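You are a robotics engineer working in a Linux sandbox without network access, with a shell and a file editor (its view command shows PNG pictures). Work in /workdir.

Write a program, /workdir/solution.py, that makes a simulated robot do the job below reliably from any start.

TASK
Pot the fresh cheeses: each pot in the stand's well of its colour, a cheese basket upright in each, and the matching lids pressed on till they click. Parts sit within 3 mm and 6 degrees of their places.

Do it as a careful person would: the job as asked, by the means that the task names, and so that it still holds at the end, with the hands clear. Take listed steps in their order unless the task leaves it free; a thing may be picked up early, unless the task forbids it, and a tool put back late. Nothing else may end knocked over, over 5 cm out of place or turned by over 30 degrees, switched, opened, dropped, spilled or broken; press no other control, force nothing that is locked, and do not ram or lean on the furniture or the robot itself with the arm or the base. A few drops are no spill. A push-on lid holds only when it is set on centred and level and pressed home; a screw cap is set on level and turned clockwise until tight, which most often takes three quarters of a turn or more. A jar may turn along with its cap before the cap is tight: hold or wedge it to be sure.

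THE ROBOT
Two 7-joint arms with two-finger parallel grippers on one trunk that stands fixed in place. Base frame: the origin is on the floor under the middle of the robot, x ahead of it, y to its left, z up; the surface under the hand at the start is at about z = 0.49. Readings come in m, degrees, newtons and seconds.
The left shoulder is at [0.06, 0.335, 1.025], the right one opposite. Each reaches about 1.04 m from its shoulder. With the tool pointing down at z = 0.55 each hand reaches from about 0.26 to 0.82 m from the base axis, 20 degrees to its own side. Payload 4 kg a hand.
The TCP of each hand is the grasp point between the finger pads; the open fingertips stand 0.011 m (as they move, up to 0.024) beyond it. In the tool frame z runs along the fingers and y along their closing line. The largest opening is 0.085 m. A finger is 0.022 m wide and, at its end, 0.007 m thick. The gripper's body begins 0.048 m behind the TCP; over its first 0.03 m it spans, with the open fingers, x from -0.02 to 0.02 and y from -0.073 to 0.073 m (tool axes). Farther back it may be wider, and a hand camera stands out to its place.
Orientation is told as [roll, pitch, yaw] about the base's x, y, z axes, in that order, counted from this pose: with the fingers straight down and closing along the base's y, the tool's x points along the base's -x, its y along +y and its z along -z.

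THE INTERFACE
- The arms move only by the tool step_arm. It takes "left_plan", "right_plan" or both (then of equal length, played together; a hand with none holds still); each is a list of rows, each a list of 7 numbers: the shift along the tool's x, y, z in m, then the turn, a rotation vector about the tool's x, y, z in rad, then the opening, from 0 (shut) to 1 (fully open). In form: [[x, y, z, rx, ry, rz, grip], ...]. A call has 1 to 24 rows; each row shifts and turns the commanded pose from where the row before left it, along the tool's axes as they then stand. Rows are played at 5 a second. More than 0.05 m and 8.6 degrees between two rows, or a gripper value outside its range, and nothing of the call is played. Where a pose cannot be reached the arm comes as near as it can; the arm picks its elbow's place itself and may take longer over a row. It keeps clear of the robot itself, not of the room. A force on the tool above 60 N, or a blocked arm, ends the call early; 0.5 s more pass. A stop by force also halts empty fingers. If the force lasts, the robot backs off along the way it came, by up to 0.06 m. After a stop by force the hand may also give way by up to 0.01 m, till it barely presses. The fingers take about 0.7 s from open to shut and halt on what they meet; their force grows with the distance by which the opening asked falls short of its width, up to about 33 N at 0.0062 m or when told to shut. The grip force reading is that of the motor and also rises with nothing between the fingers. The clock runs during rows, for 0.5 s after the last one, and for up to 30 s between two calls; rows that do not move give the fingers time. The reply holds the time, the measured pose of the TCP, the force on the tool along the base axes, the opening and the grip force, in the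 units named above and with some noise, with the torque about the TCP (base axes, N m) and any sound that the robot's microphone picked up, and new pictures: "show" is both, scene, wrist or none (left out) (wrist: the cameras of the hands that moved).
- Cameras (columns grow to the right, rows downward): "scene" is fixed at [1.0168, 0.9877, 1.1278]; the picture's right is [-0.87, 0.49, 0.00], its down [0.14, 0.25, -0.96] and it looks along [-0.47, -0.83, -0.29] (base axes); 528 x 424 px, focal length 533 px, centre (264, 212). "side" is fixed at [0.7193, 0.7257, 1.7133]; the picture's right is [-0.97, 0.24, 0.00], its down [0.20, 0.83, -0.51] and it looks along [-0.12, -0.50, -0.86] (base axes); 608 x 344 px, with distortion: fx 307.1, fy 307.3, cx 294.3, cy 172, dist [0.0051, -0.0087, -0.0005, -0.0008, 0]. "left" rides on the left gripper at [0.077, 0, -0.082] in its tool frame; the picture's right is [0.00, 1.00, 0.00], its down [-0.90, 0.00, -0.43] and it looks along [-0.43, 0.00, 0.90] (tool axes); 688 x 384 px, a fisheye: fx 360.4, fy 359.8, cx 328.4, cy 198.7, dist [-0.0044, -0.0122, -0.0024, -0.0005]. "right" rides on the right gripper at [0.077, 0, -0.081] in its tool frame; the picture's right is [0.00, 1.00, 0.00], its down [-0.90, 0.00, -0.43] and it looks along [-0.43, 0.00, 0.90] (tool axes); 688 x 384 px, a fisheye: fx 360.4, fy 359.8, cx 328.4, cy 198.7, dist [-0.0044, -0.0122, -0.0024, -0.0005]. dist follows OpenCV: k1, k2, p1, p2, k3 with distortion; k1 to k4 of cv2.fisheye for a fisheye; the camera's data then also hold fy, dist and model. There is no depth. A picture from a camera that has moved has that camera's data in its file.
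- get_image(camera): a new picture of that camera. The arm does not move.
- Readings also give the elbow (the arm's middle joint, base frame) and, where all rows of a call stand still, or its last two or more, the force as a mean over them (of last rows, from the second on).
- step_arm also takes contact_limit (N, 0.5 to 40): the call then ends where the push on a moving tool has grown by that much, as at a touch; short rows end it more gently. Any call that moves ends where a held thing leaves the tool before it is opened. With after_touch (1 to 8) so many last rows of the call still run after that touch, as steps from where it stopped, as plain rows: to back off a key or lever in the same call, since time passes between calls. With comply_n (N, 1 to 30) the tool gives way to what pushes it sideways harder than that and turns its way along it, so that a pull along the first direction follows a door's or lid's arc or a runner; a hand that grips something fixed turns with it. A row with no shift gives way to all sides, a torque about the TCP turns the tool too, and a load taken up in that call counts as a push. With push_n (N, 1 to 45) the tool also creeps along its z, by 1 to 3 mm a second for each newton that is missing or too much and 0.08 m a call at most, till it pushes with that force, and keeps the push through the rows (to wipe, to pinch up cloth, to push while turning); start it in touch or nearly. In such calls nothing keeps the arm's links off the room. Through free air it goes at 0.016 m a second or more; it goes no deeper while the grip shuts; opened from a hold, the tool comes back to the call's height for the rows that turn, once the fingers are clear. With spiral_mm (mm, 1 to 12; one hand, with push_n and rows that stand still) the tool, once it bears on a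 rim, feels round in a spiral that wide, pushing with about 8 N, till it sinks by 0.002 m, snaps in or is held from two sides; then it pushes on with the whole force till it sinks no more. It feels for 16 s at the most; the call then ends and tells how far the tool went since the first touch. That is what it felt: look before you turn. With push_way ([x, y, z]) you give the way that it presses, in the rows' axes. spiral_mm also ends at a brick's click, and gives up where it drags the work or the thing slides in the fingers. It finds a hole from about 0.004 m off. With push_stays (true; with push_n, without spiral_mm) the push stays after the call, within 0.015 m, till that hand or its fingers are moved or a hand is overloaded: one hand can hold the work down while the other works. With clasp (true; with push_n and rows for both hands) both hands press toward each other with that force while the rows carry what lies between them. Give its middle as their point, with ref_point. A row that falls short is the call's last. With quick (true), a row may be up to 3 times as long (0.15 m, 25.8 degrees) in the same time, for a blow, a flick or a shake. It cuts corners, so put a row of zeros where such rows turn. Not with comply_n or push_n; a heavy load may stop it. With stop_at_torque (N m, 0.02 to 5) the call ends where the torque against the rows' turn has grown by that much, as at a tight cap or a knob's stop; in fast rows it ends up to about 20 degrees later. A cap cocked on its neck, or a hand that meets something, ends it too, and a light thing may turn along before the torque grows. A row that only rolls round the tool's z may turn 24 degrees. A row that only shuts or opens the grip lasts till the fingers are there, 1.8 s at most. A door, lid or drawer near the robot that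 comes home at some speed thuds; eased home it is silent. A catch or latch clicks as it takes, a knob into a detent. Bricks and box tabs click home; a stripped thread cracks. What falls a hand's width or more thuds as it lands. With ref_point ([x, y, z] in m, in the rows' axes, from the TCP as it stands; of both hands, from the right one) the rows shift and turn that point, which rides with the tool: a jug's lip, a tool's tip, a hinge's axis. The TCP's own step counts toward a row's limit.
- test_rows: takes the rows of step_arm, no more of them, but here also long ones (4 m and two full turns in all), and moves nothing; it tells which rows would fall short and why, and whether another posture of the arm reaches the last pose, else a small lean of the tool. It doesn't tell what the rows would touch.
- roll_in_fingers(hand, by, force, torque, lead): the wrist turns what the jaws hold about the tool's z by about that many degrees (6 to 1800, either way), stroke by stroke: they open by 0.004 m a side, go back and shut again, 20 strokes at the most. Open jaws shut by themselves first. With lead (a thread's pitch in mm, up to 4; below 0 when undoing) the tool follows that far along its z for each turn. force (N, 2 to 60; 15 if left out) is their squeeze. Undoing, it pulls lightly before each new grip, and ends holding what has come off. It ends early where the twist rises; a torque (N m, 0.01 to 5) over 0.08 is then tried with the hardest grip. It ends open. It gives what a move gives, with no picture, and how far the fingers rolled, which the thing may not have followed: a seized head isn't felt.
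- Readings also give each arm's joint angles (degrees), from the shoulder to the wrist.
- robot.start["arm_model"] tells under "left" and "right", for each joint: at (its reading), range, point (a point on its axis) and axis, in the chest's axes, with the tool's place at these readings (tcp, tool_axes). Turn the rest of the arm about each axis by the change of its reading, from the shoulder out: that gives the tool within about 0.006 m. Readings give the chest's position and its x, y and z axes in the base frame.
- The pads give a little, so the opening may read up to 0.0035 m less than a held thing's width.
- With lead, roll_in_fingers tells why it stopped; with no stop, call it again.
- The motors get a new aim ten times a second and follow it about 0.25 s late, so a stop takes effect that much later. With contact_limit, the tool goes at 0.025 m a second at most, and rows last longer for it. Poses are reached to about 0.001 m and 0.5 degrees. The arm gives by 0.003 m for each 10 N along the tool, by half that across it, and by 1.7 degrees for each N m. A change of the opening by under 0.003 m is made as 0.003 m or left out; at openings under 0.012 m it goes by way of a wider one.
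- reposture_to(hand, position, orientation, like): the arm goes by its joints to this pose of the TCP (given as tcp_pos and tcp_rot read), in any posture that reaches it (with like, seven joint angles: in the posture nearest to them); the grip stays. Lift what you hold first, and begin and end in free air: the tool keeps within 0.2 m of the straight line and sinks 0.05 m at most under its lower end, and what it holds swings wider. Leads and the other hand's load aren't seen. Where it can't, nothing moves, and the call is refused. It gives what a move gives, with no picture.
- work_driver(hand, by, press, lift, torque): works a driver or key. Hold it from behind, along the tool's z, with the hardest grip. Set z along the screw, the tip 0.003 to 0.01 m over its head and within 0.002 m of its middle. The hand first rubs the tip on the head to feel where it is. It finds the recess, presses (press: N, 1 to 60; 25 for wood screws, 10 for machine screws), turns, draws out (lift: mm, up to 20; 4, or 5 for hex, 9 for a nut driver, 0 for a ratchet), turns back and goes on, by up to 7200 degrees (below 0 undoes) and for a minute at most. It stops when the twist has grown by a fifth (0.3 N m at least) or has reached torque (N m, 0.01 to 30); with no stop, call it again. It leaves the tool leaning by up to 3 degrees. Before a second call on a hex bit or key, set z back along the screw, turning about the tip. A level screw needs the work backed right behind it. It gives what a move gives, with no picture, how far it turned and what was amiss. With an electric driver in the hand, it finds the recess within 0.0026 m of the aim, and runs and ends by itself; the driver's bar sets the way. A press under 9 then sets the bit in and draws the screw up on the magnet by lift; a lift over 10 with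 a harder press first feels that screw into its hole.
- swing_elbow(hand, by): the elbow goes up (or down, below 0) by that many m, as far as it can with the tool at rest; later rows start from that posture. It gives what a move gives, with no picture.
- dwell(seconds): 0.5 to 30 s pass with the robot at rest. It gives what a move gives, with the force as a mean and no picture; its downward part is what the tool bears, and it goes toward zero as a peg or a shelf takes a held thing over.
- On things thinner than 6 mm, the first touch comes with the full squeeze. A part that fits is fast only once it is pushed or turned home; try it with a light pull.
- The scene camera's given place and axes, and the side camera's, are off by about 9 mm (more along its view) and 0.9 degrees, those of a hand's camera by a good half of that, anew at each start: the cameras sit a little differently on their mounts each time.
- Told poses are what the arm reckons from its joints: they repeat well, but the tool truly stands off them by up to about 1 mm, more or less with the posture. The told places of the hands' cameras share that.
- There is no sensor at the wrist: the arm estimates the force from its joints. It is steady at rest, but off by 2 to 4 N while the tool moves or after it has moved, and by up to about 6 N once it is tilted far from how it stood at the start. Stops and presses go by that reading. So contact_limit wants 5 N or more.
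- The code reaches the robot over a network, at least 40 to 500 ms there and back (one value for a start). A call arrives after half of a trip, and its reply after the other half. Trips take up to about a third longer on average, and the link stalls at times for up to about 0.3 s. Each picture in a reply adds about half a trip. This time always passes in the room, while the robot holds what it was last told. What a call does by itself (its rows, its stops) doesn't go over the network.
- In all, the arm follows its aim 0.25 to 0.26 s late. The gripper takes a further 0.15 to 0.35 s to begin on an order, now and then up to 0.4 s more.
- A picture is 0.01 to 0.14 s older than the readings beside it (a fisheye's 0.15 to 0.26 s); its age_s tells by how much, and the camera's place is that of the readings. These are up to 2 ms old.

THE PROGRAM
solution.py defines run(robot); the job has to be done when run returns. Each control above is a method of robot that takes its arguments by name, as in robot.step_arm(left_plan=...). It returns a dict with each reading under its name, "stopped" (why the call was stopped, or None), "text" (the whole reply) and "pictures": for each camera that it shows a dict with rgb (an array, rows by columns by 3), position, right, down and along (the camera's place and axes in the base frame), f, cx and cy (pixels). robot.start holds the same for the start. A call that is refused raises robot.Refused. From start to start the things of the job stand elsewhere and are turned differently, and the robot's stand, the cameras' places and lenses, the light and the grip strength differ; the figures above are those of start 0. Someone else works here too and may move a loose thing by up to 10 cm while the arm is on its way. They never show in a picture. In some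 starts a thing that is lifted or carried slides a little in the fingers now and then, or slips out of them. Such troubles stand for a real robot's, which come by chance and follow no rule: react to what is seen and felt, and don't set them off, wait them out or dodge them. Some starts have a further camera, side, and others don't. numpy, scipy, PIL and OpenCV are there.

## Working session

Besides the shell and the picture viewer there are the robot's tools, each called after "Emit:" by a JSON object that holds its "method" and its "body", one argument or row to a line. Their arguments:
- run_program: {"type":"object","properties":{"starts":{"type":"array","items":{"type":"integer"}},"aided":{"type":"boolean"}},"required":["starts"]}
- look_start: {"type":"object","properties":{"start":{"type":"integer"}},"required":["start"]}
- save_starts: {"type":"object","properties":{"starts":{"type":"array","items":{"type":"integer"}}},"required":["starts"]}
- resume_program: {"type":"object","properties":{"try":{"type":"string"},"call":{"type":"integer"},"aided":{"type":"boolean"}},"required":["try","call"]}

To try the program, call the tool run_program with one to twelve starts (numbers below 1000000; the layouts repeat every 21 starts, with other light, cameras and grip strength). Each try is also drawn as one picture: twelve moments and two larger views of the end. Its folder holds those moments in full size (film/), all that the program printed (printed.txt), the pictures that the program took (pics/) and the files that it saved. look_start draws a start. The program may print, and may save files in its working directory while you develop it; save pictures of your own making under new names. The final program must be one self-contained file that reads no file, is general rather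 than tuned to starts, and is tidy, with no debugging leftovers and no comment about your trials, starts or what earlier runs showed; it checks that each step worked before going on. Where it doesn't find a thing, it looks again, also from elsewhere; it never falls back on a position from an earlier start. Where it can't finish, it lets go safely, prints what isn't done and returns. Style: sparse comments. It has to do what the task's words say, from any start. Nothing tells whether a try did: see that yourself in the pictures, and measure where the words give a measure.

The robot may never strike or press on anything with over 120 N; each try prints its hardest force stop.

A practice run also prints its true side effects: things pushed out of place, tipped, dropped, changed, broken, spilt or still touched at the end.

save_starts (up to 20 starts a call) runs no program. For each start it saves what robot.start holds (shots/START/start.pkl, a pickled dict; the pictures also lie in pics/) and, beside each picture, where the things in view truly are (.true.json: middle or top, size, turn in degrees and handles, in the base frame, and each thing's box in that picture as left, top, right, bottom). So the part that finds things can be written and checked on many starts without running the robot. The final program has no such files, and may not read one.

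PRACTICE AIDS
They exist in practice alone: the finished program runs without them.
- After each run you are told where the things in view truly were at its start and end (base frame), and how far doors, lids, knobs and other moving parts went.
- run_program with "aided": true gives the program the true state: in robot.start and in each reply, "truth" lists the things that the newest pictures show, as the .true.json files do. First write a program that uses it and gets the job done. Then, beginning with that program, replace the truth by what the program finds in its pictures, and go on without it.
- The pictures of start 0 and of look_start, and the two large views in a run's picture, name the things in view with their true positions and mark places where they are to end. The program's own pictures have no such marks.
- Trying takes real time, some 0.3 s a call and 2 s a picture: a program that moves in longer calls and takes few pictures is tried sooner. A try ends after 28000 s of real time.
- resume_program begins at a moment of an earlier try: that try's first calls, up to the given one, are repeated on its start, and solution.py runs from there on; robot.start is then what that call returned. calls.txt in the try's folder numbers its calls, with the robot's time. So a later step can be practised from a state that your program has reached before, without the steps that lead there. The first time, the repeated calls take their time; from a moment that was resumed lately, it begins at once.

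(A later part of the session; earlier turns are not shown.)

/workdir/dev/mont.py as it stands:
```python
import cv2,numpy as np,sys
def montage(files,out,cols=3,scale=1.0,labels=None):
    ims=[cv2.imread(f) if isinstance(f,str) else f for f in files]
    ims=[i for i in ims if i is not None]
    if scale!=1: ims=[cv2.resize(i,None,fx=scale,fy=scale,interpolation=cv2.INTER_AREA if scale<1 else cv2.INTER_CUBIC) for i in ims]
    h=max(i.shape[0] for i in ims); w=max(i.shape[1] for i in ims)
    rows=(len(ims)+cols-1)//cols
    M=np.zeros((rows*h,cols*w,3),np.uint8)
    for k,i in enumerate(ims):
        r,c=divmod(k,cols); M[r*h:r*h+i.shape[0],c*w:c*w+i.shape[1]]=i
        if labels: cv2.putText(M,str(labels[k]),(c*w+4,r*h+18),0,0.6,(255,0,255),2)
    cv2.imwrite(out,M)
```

View /workdir/v/a.png

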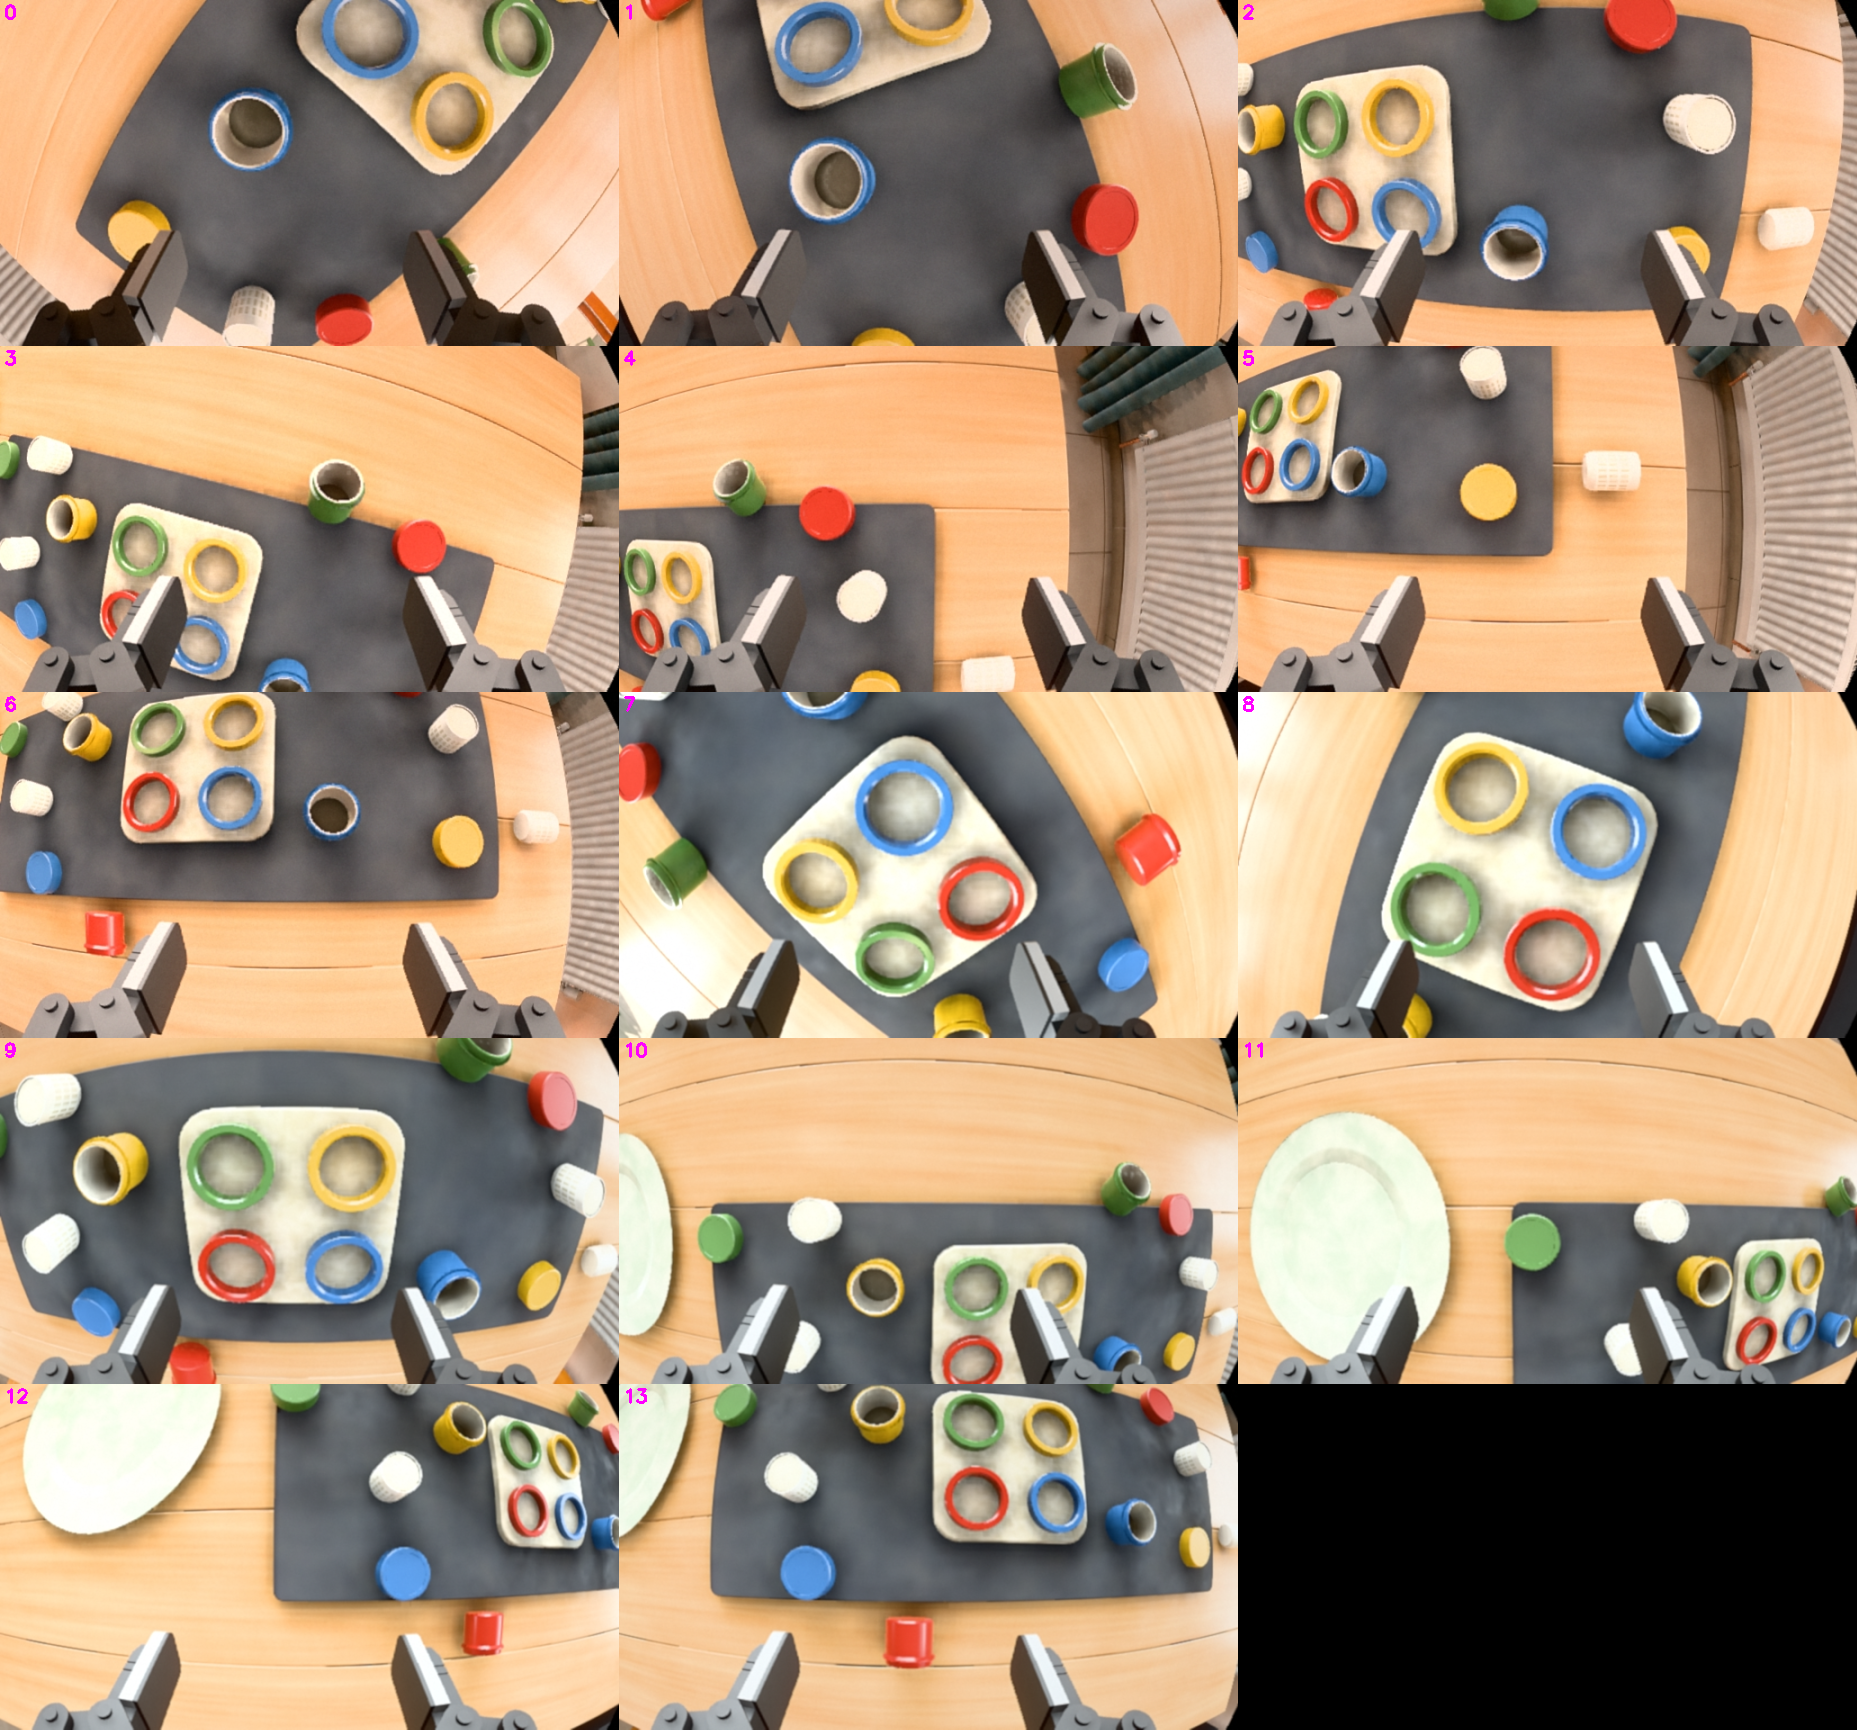

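```bash
cd /workdir; python3 - <<'E'
import sys; sys.path.insert(0,'dev')
import pickle, numpy as np, cv2
from mont import montage
L=pickle.load(open('runs/004_start0/log.pkl','rb'))
print({k:v for k,v in L[21]['pictures']['left'].items() if k!='rgb'})
S=[L[i] for i in (21,24,25,28,31,32,35,38,39)]
ims=[d['pictures'][d['cam']]['rgb'][...,::-1] for d in S]
montage(ims,'v/a.png',3,0.95,[d['tag'] for d in S])
L3=pickle.load(open('runs/003_start0/log.pkl','rb'))
S=L3[3:12]
montage([d['pictures']['left']['rgb'][...,::-1] for d in S],'v/b.png',3,0.95,[d['tag'] for d in S])
E
```

```text
{'position': array([0.3789, 0.2449, 1.0006]), 'right': array([-0.0037,  1.    ,  0.0024]), 'down': array([0.9027, 0.0024, 0.4301]), 'along': array([ 0.4301,  0.0037, -0.9027]), 'f': 360.4, 'cx': 328.4, 'cy': 198.7, 'fy': 359.8, 'dist': array([-0.0044, -0.0122, -0.0024, -0.0005]), 'model': 'fisheye', 'age_s': 0.199}
```

View /workdir/v/a.png

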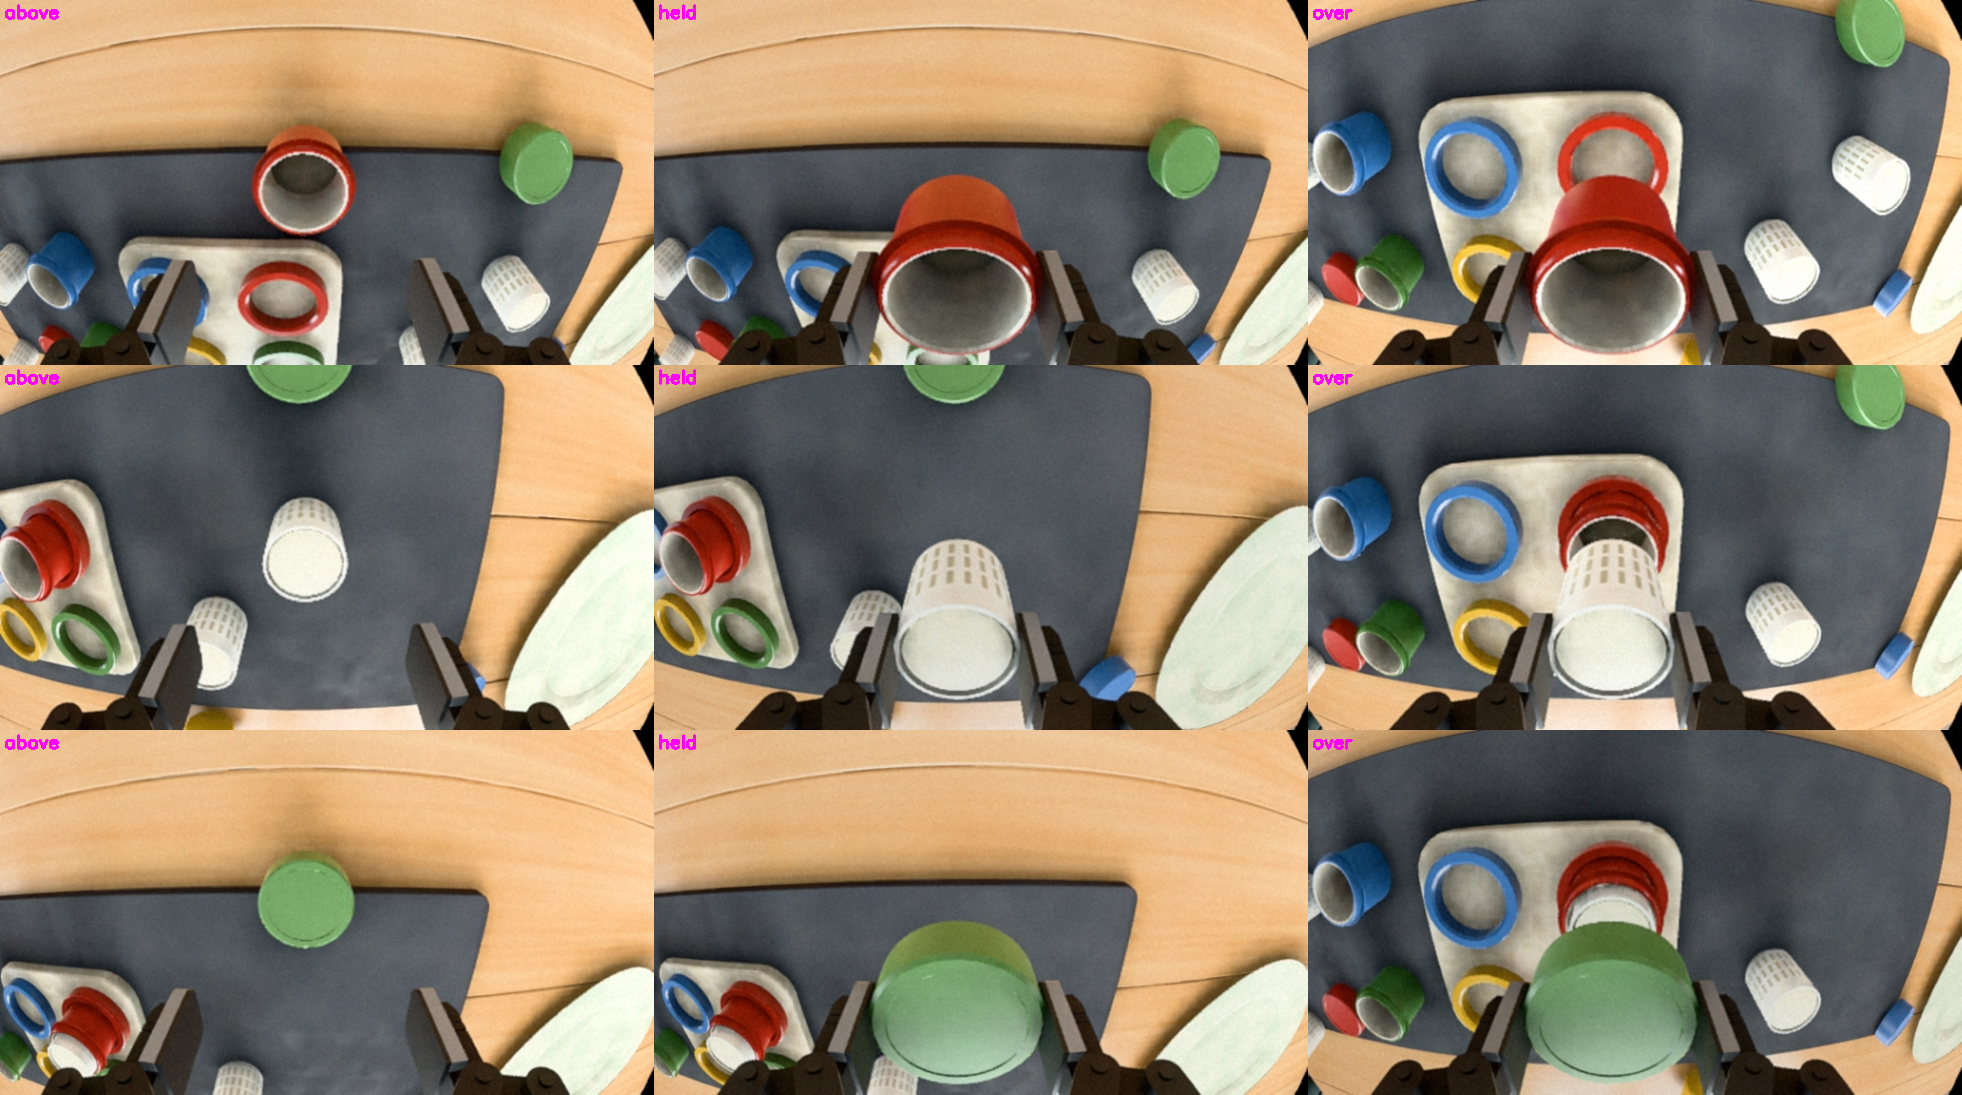

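View /workdir/v/b.png

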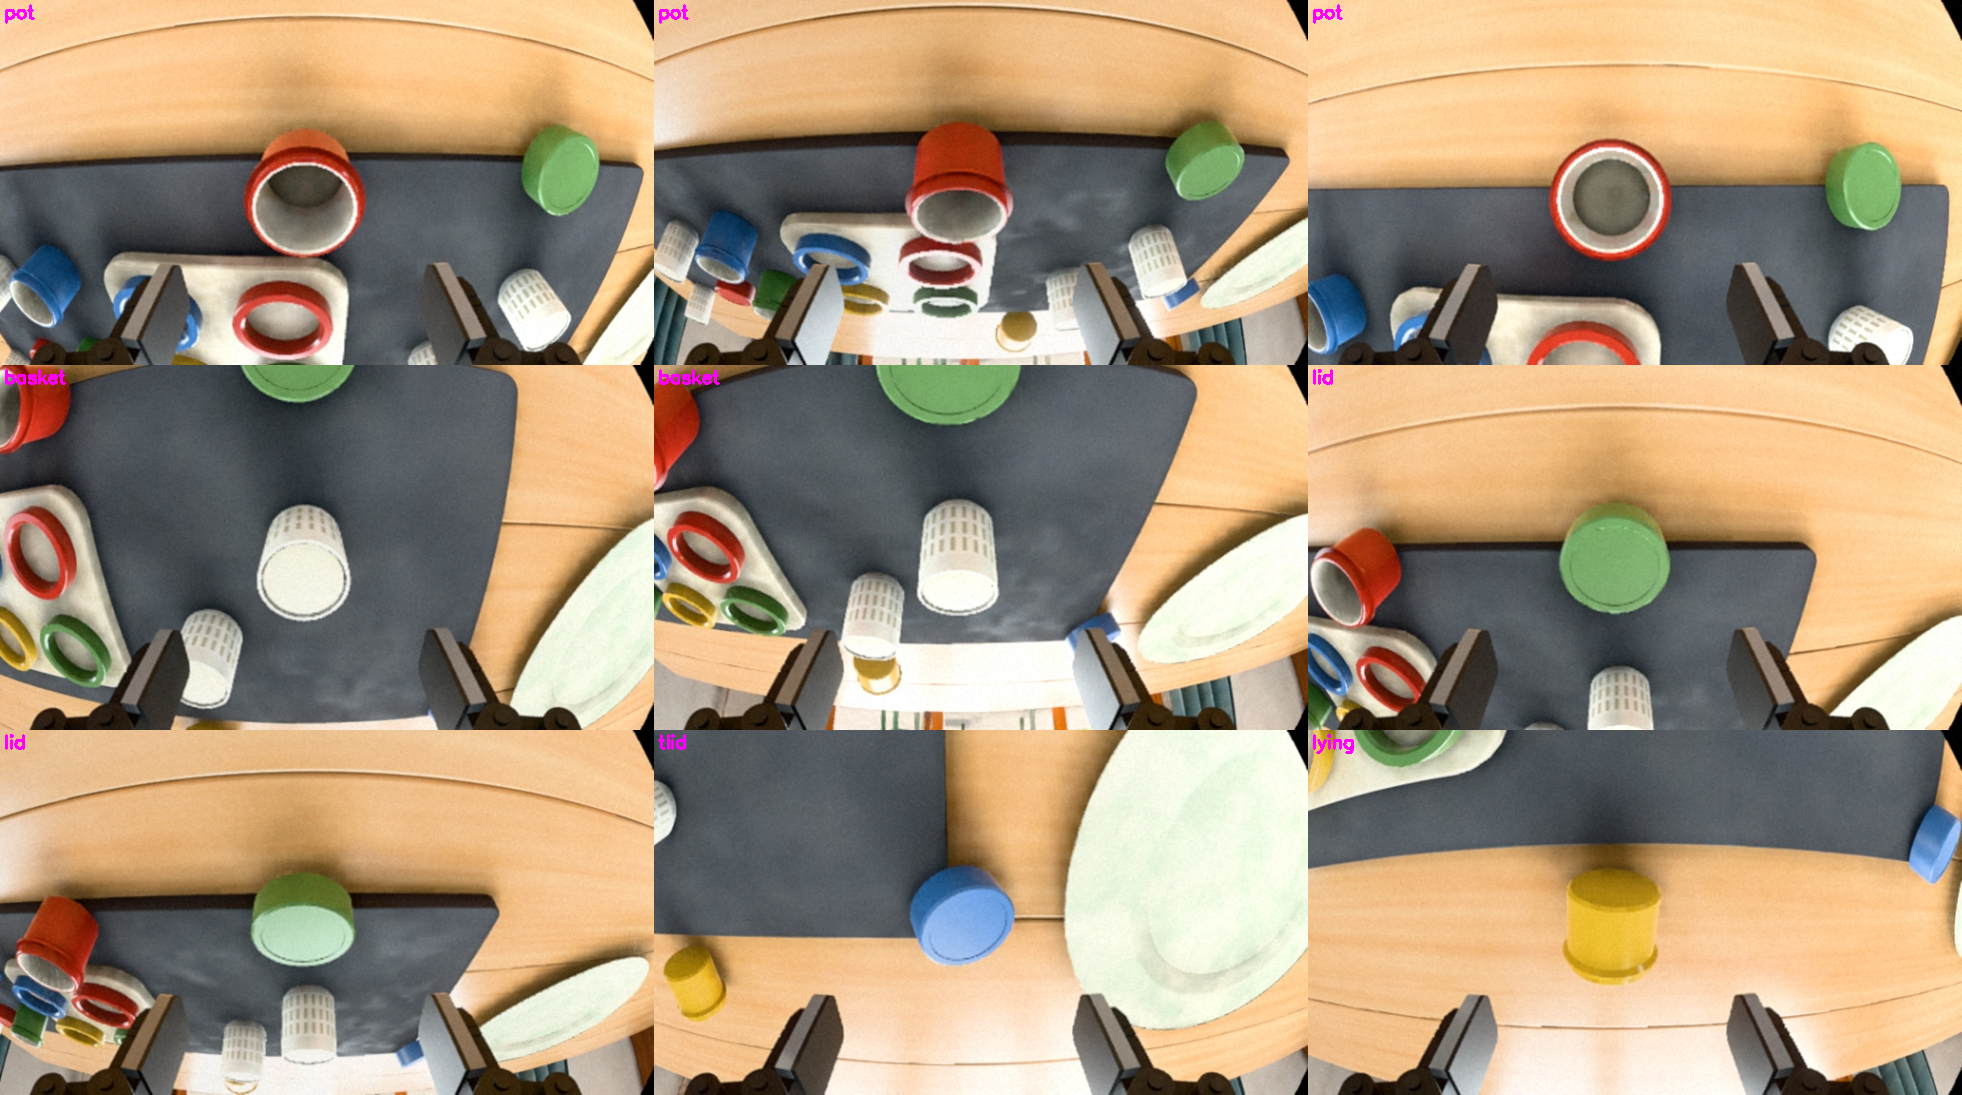

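```bash
cd /workdir; cat > dev/data.py <<'E'
import pickle,glob,numpy as np
STARTS=[100,101,102,103,104,105,108,109,110,111,115,116]
def survey(s):
    L=pickle.load(open(f'/workdir/runs/005_start{s}/log.pkl','rb'))
    views=[];T={}
    last=L[0][2]
    for n,k,r in L:
        for t in r.get('truth',[]) or []:
            T[(t['name'],tuple(np.round(t['centre'],2)))]=t
        if n=='get_image': views.append((k['camera'],r['pictures'][k['camera']],last))
        else: last=r
    return L[0][2],views,list(T.values())
E
python3 - <<'E'
import sys; sys.path.insert(0,'dev')
from data import *
import cv2
from mont import montage
H=[];lab=[]
for s in STARTS:
    st,V,T=survey(s)
    print(s,len(T),end='; ')
    for side in('right','left'):
        px=np.concatenate([cv2.blur(p['rgb'],(3,3))[:260].reshape(-1,3) for c,p,_ in V if c==side])
        hsv=cv2.cvtColor(px[None].astype(np.float32)/255,cv2.COLOR_RGB2HSV)[0]
        k=hsv[:,2]>0.2
        h=np.histogram2d(hsv[k,1],(hsv[k,0]+30)%360,bins=[100,270],range=[[0,1],[0,270]])[0][::-1]
        im=cv2.applyColorMap(np.uint8(np.clip(np.log1p(h)*30,0,255)),cv2.COLORMAP_INFERNO)
        im=cv2.resize(im,None,fx=1.8,fy=2,interpolation=cv2.INTER_NEAREST)
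        for d in range(0,270,30): cv2.line(im,(int(d*1.8),0),(int(d*1.8),200),(80,80,80),1)
        for d in range(0,200,50): cv2.line(im,(0,d),(486,d),(80,80,80),1)
        H.append(im);lab.append(f'            {s}{side[0]}')
montage(H,'v/a.png',4,1,lab)
E
```

```text
100 16; 101 16; 102 16; 103 16; 104 16; 105 16; 108 16; 109 16; 110 16; 111 16; 115 16; 116 16; 
```

View /workdir/v/a.png

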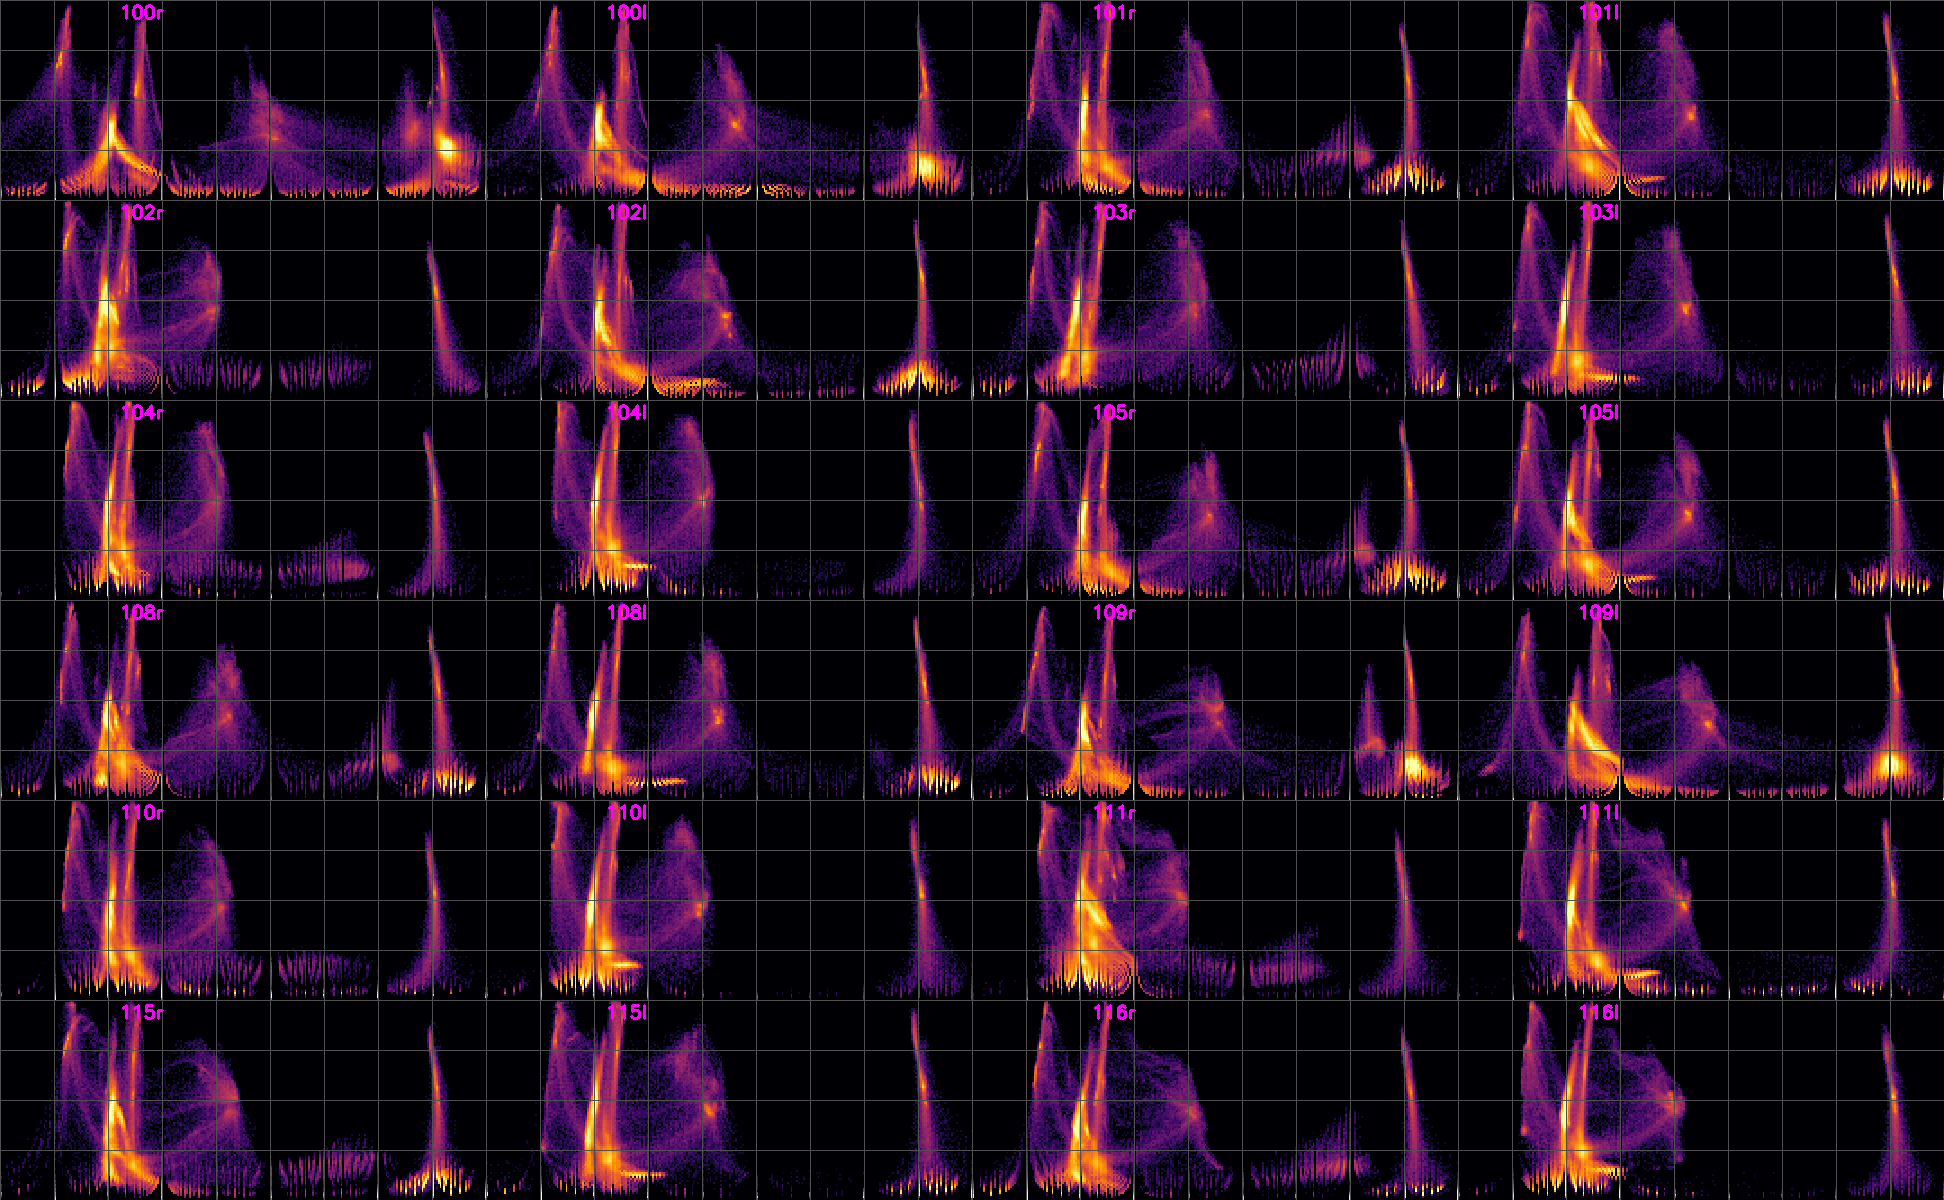

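```bash
cd /workdir; python3 - <<'E'
import sys; sys.path.insert(0,'dev')
from data import *
import cv2
np.set_printoptions(linewidth=200,precision=2,suppress=True)
for s in STARTS[:8]+[111]:
    st,V,T=survey(s)
    for side in('right','left'):
        W=[];B=[];G=[]
        for c,p,_ in V:
            if c!=side: continue
            px=cv2.blur(p['rgb'],(5,5))[:250:2,40:-40:2].reshape(-1,3).astype(np.float32)/255
            hsv=cv2.cvtColor(px[None],cv2.COLOR_RGB2HSV)[0]
            w=(abs(hsv[:,0]-30)<7)&(hsv[:,1]>0.25)&(hsv[:,2]>0.5)&(hsv[:,2]<0.97)
            b=(hsv[:,1]<0.35)&(hsv[:,2]<0.5)&(hsv[:,2]>0.15)
            f=lambda k:np.median(px[k]/px[k][:,1:2],0)[[0,2]] if k.sum()>300 else [np.nan]*2
            W.append(f(w));B.append(f(b));G.append(np.median(px[b,1]))
        W=np.array(W);B=np.array(B)
        print(s,side[0],'wood',np.nanmedian(W,0),np.nanstd(W,0),'board',np.median(B,0),B.std(0),'ratio',np.nanmedian(W,0)/np.median(B,0),np.array(G))
E
```

```text
100 r wood [1.19 0.79] [0.01 0.02] board [0.89 1.19] [0.01 0.03] ratio [1.35 0.66] [0.35 0.35 0.36 0.36 0.36 0.36 0.35]
100 l wood [1.22 0.75] [0.02 0.02] board [0.92 1.1 ] [0.01 0.01] ratio [1.32 0.68] [0.35 0.33 0.38 0.4  0.38 0.35 0.33]
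101 r wood [1.24 0.74] [0.01 0.02] board [0.96 1.05] [0.01 0.01] ratio [1.3 0.7] [0.25 0.27 0.3  0.33 0.33 0.28 0.28]
101 l wood [1.29 0.65] [0.03 0.02] board [0.98 1.04] [0.01 0.01] ratio [1.32 0.62] [0.27 0.34 0.35 0.38 0.35 0.35 0.3 ]
102 r wood [1.28 0.79] [0.05 0.03] board [1.06 0.99] [0.01 0.01] ratio [1.21 0.79] [0.35 0.32 0.35 0.39 0.33 0.36 0.36]
102 l wood [1.25 0.7 ] [0.02 0.03] board [0.95 1.05] [0.01 0.01] ratio [1.32 0.67] [0.4  0.41 0.38 0.38 0.37 0.39 0.36]
103 r wood [1.32 0.72] [0.02 0.02] board [1.02 1.04] [0.01 0.01] ratio [1.29 0.69] [0.3  0.29 0.32 0.33 0.33 0.3  0.29]
103 l wood [1.3  0.73] [0.03 0.03] board [1.01 1.04] [0.01 0.01] ratio [1.29 0.7 ] [0.27 0.3  0.33 0.33 0.29 0.29 0.29]
104 r wood [1.27 0.73] [0.05 0.05] board [1.03 0.96] [0.01 0.01] ratio [1.23 0.76] [0.28 0.28 0.3  0.33 0.32 0.32 0.29]
104 l wood [1.33 0.66] [0.02 0.03] board [1.03 0.94] [0.01 0.01] ratio [1.29 0.7 ] [0.27 0.27 0.31 0.34 0.33 0.3  0.29]
105 r wood [1.23 0.76] [0.01 0.02] board [0.95 1.06] [0.01 0.01] ratio [1.29 0.72] [0.28 0.28 0.29 0.31 0.31 0.28 0.31]
105 l wood [1.29 0.69] [0.01 0.03] board [0.98 1.03] [0.01 0.  ] ratio [1.31 0.67] [0.27 0.35 0.34 0.31 0.35 0.31 0.31]
108 r wood [1.28 0.74] [0.04 0.03] board [0.99 1.05] [0.01 0.01] ratio [1.29 0.71] [0.34 0.3  0.35 0.33 0.33 0.33 0.3 ]
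108 l wood [1.29 0.71] [0.01 0.03] board [0.99 1.05] [0.01 0.  ] ratio [1.3  0.67] [0.26 0.31 0.29 0.3  0.29 0.31 0.28]
109 r wood [1.22 0.75] [0.01 0.02] board [0.93 1.1 ] [0.01 0.01] ratio [1.32 0.68] [0.35 0.35 0.42 0.42 0.41 0.37 0.35]
109 l wood [1.23 0.7 ] [0.01 0.02] board [0.91 1.09] [0.01 0.01] ratio [1.34 0.64] [0.39 0.36 0.41 0.43 0.42 0.36 0.38]
111 r wood [1.23 0.76] [0.06 0.03] board [1.05 0.94] [0.01 0.01] ratio [1.16 0.81] [0.33 0.35 0.38 0.33 0.37 0.35 0.31]
111 l wood [1.29 0.63] [0.02 0.03] board [0.99 0.98] [0.01 0.01] ratio [1.31 0.65] [0.33 0.31 0.34 0.35 0.33 0.28 0.31]
```

```bash
cd /workdir; cat > src/a_head.py <<'E'
"""Pot the fresh cheeses: pots into their wells, a basket into each, the lids pressed on."""
import itertools

import cv2
import numpy as np
from scipy.spatial.transform import Rotation

UP = np.array([0.0, 0.0, 1.0])
DOWN = np.diag([-1.0, 1.0, -1.0])
OPENING = 0.085
LENS = np.array([0.077, 0.0, -0.082])
GAZE = np.array([-0.43, 0.0, 0.903])
COLOURS = ("blue", "red", "yellow", "green")


def unit(v):
    return v / (np.linalg.norm(v, axis=-1, keepdims=True) + 1e-12)


def turn(v):
    return Rotation.from_rotvec(v).as_matrix()


def rotvec(R):
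    return Rotation.from_matrix(R).as_rotvec()


def angle(a, b):
    return np.degrees(np.arccos(np.clip(np.sum(unit(a) * unit(b), axis=-1), -1, 1)))


def swing(a, b):
    """Rotation vector of the shortest turn from direction a to b."""
    return unit(np.cross(a, b) + [1e-9, 0, 0]) * np.radians(angle(a, b))


def heading(degrees):
    return np.array([np.cos(np.radians(degrees)), np.sin(np.radians(degrees)), 0.0])


def attitude(lean, twist):
    return turn(lean) @ turn(twist * UP) @ DOWN


def lean_twist(R):
    lean = swing(-UP, R[:, 2])
    flat = turn(-lean) @ R @ DOWN
    return lean, np.arctan2(flat[1, 0], flat[0, 0])


def ramp(x, zero, one):
    return np.clip((x - zero) / (one - zero), 0, 1)


def fingertip(width):
    """How far the fingertips stand beyond the TCP at this opening."""
    return 0.011 + 0.0571 * (np.sqrt(1 - (width / 0.1142 - 0.103) ** 2) - 0.767)


def finger_boxes(width):
    """Corners of the pads, knuckles and links of both fingers, in the tool frame."""
    tip, y = fingertip(width), width / 2
    boxes = [((-0.011, 0.011), (y, y + 0.008), (tip - 0.038, tip)),
             ((-0.014, 0.014), (y, y + 0.017), (tip - 0.05, tip - 0.03)),
             ((-0.02, 0.02), (y - 0.004, y + 0.032), (-0.09, tip - 0.04))]
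    return [np.array(list(itertools.product(*box))) * [1, side, 1] for box in boxes for side in (1, -1)]
E
cat > src/b_view.py <<'E'


class View:
    """A hand camera's picture, sorted into colours, with the pose that it was taken from."""

    def __init__(self, picture, arm):
        self.arm, self.tool = arm, arm.pose()
        self.lens = {key: picture[key] for key in ("f", "fy", "cx", "cy", "dist")}
        self.told = np.array(picture["position"]), np.stack([picture[k] for k in ("right", "down", "along")], 1)
        self.rgb = np.asarray(picture["rgb"])
        self.settle()
        self.free = self.unhidden(arm.read("grip_width"))
        self.sort()

    def settle(self):
        place, axes = self.told
        self.place, self.axes = place + axes @ self.arm.mount[:3], axes @ turn(self.arm.mount[3:])

    def project(self, points):
        x, lens = (points - self.place) @ self.axes, self.lens
        r = np.hypot(x[..., 0], x[..., 1]) + 1e-12
        t = np.minimum(np.arctan2(r, x[..., 2]), 1.3)
        t = t * np.polyval([*lens["dist"][::-1], 1], t * t) / r
        return np.stack([lens["f"] * t * x[..., 0] + lens["cx"], lens["fy"] * t * x[..., 1] + lens["cy"]], -1)

    def rays(self, pixels):
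        lens = self.lens
        x = (np.asarray(pixels) - [lens["cx"], lens["cy"]]) / [lens["f"], lens["fy"]]
        t = r = np.linalg.norm(x, axis=-1, keepdims=True)
        for _ in range(5):
            t = r / np.polyval([*lens["dist"][::-1], 1], np.minimum(t * t, 1.7))
        return np.concatenate([unit(x) * np.sin(t), np.cos(t)], -1) @ self.axes.T

    def sample(self, layer, pixels):
        return cv2.remap(layer, pixels.astype(np.float32), None, cv2.INTER_LINEAR)

    def unhidden(self, width):
        """Where the picture shows the room: not the fingers, and not the fisheye's dark corners."""
        mask = np.zeros(self.rgb.shape[:2], np.uint8)
        cv2.circle(mask, (round(self.lens["cx"]), round(self.lens["cy"])), round(self.lens["f"] * 0.98), 255, -1)
        p, R = self.tool
        for box in finger_boxes(width):
            outline = np.linspace(box[:, None], box[None], 5).reshape(-1, 3)
            cv2.fillConvexPoly(mask, cv2.convexHull(np.int32(self.project(p + outline @ R.T))), 0)
        return cv2.erode(mask, np.ones((7, 7), np.uint8), borderValue=0)

    def sort(self):
        soft = cv2.GaussianBlur(self.rgb, (0, 0), 0.8).astype(np.float32) / 255
        top = soft.max(2)
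        slate = (self.free > 0) & (top > 0.14) & (top < 0.52) & (soft.min(2) > 0.65 * top)
        if slate.mean() > 0.08:
            self.arm.grey = np.median(soft[slate], 0)
        gain = np.float32([0.97, 1.0, 1.05]) * self.arm.grey[1] / self.arm.grey
        hue, sat, val = cv2.split(cv2.cvtColor(soft * gain, cv2.COLOR_RGB2HSV))
        hue, lit = (hue + 60) % 360 - 60, ramp(val, 0.08, 0.16)
        bright = ramp(val / self.arm.grey[1], 1.5, 1.9)
        layers = {"red": ramp(hue, -35, -25) * ramp(hue, 24, 17) * ramp(sat, 0.3, 0.45) * lit,
                  "yellow": ramp(hue, 36, 40) * ramp(hue, 66, 58) * ramp(sat, 0.42, 0.55) * lit,
                  "green": ramp(hue, 58, 70) * ramp(hue, 175, 160) * ramp(sat, 0.16, 0.28) * lit,
                  "blue": ramp(hue, 190, 200) * ramp(hue, 245, 230) * ramp(sat, 0.25, 0.4) * lit,
                  "white": ramp(sat, 0.27, 0.17) * bright,
                  "board": ramp(sat, 0.35, 0.25) * (1 - bright),
                  "wood": ramp(hue, 15, 22) * ramp(hue, 46, 38) * ramp(sat, 0.17, 0.27) * ramp(sat, 0.75, 0.65)}
        self.layers = {name: np.uint8(255 * layer) for name, layer in layers.items()}
E
cat > dev/lib.py <<'E'
import sys,glob,pickle,types,numpy as np,cv2
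sys.path.insert(0,'/workdir/dev')
np.set_printoptions(linewidth=220,precision=3,suppress=True)
for f in sorted(glob.glob('/workdir/src/*.py')): exec(compile(open(f).read(),f,'exec'))
from data import *
from mont import montage
class FakeArm:
    def __init__(s,side): s.side=side; s.mount=np.zeros(6); s.grey=np.float32([.31,.32,.335])
    def read(s,n): return s.reply[f'{s.side}_{n}']
    def pose(s): return np.array(s.read("tcp_pos")), Rotation.from_euler("xyz", s.read("tcp_rot"), degrees=True).as_matrix() @ DOWN
def load(s):
    st,V,T=survey(s); arms={k:FakeArm(k) for k in('left','right')}; out=[]
    for side,p,r in V:
        arms[side].reply=r; out.append(View(p,arms[side]))
    return arms,out,T
PAL=dict(red=(0,0,255),yellow=(0,255,255),green=(0,200,0),blue=(255,80,0),white=(255,255,255),board=(70,70,70),wood=(60,100,140))
def labels(v):
    im=sum(v.layers[k][...,None]/255*np.array(c) for k,c in PAL.items())
    im=np.uint8(np.clip(im,0,255)); im[v.free==0]=v.rgb[...,::-1][v.free==0]//2+np.uint8([60,0,60]); return im
E
python3 - <<'E'
exec(open('dev/lib.py').read())
ims=[];lab=[]
for s,idx in((100,(0,4,11)),(111,(0,5,7)),(102,(5,6,12)),(104,(3,4,10)),(109,(4,7,11))):
    arms,V,T=load(s)
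    for i in idx: ims.append(labels(V[i])); lab.append((s,i))
montage(ims,'v/a.png',3,0.9,lab)
E
```

```text
(no output)
```

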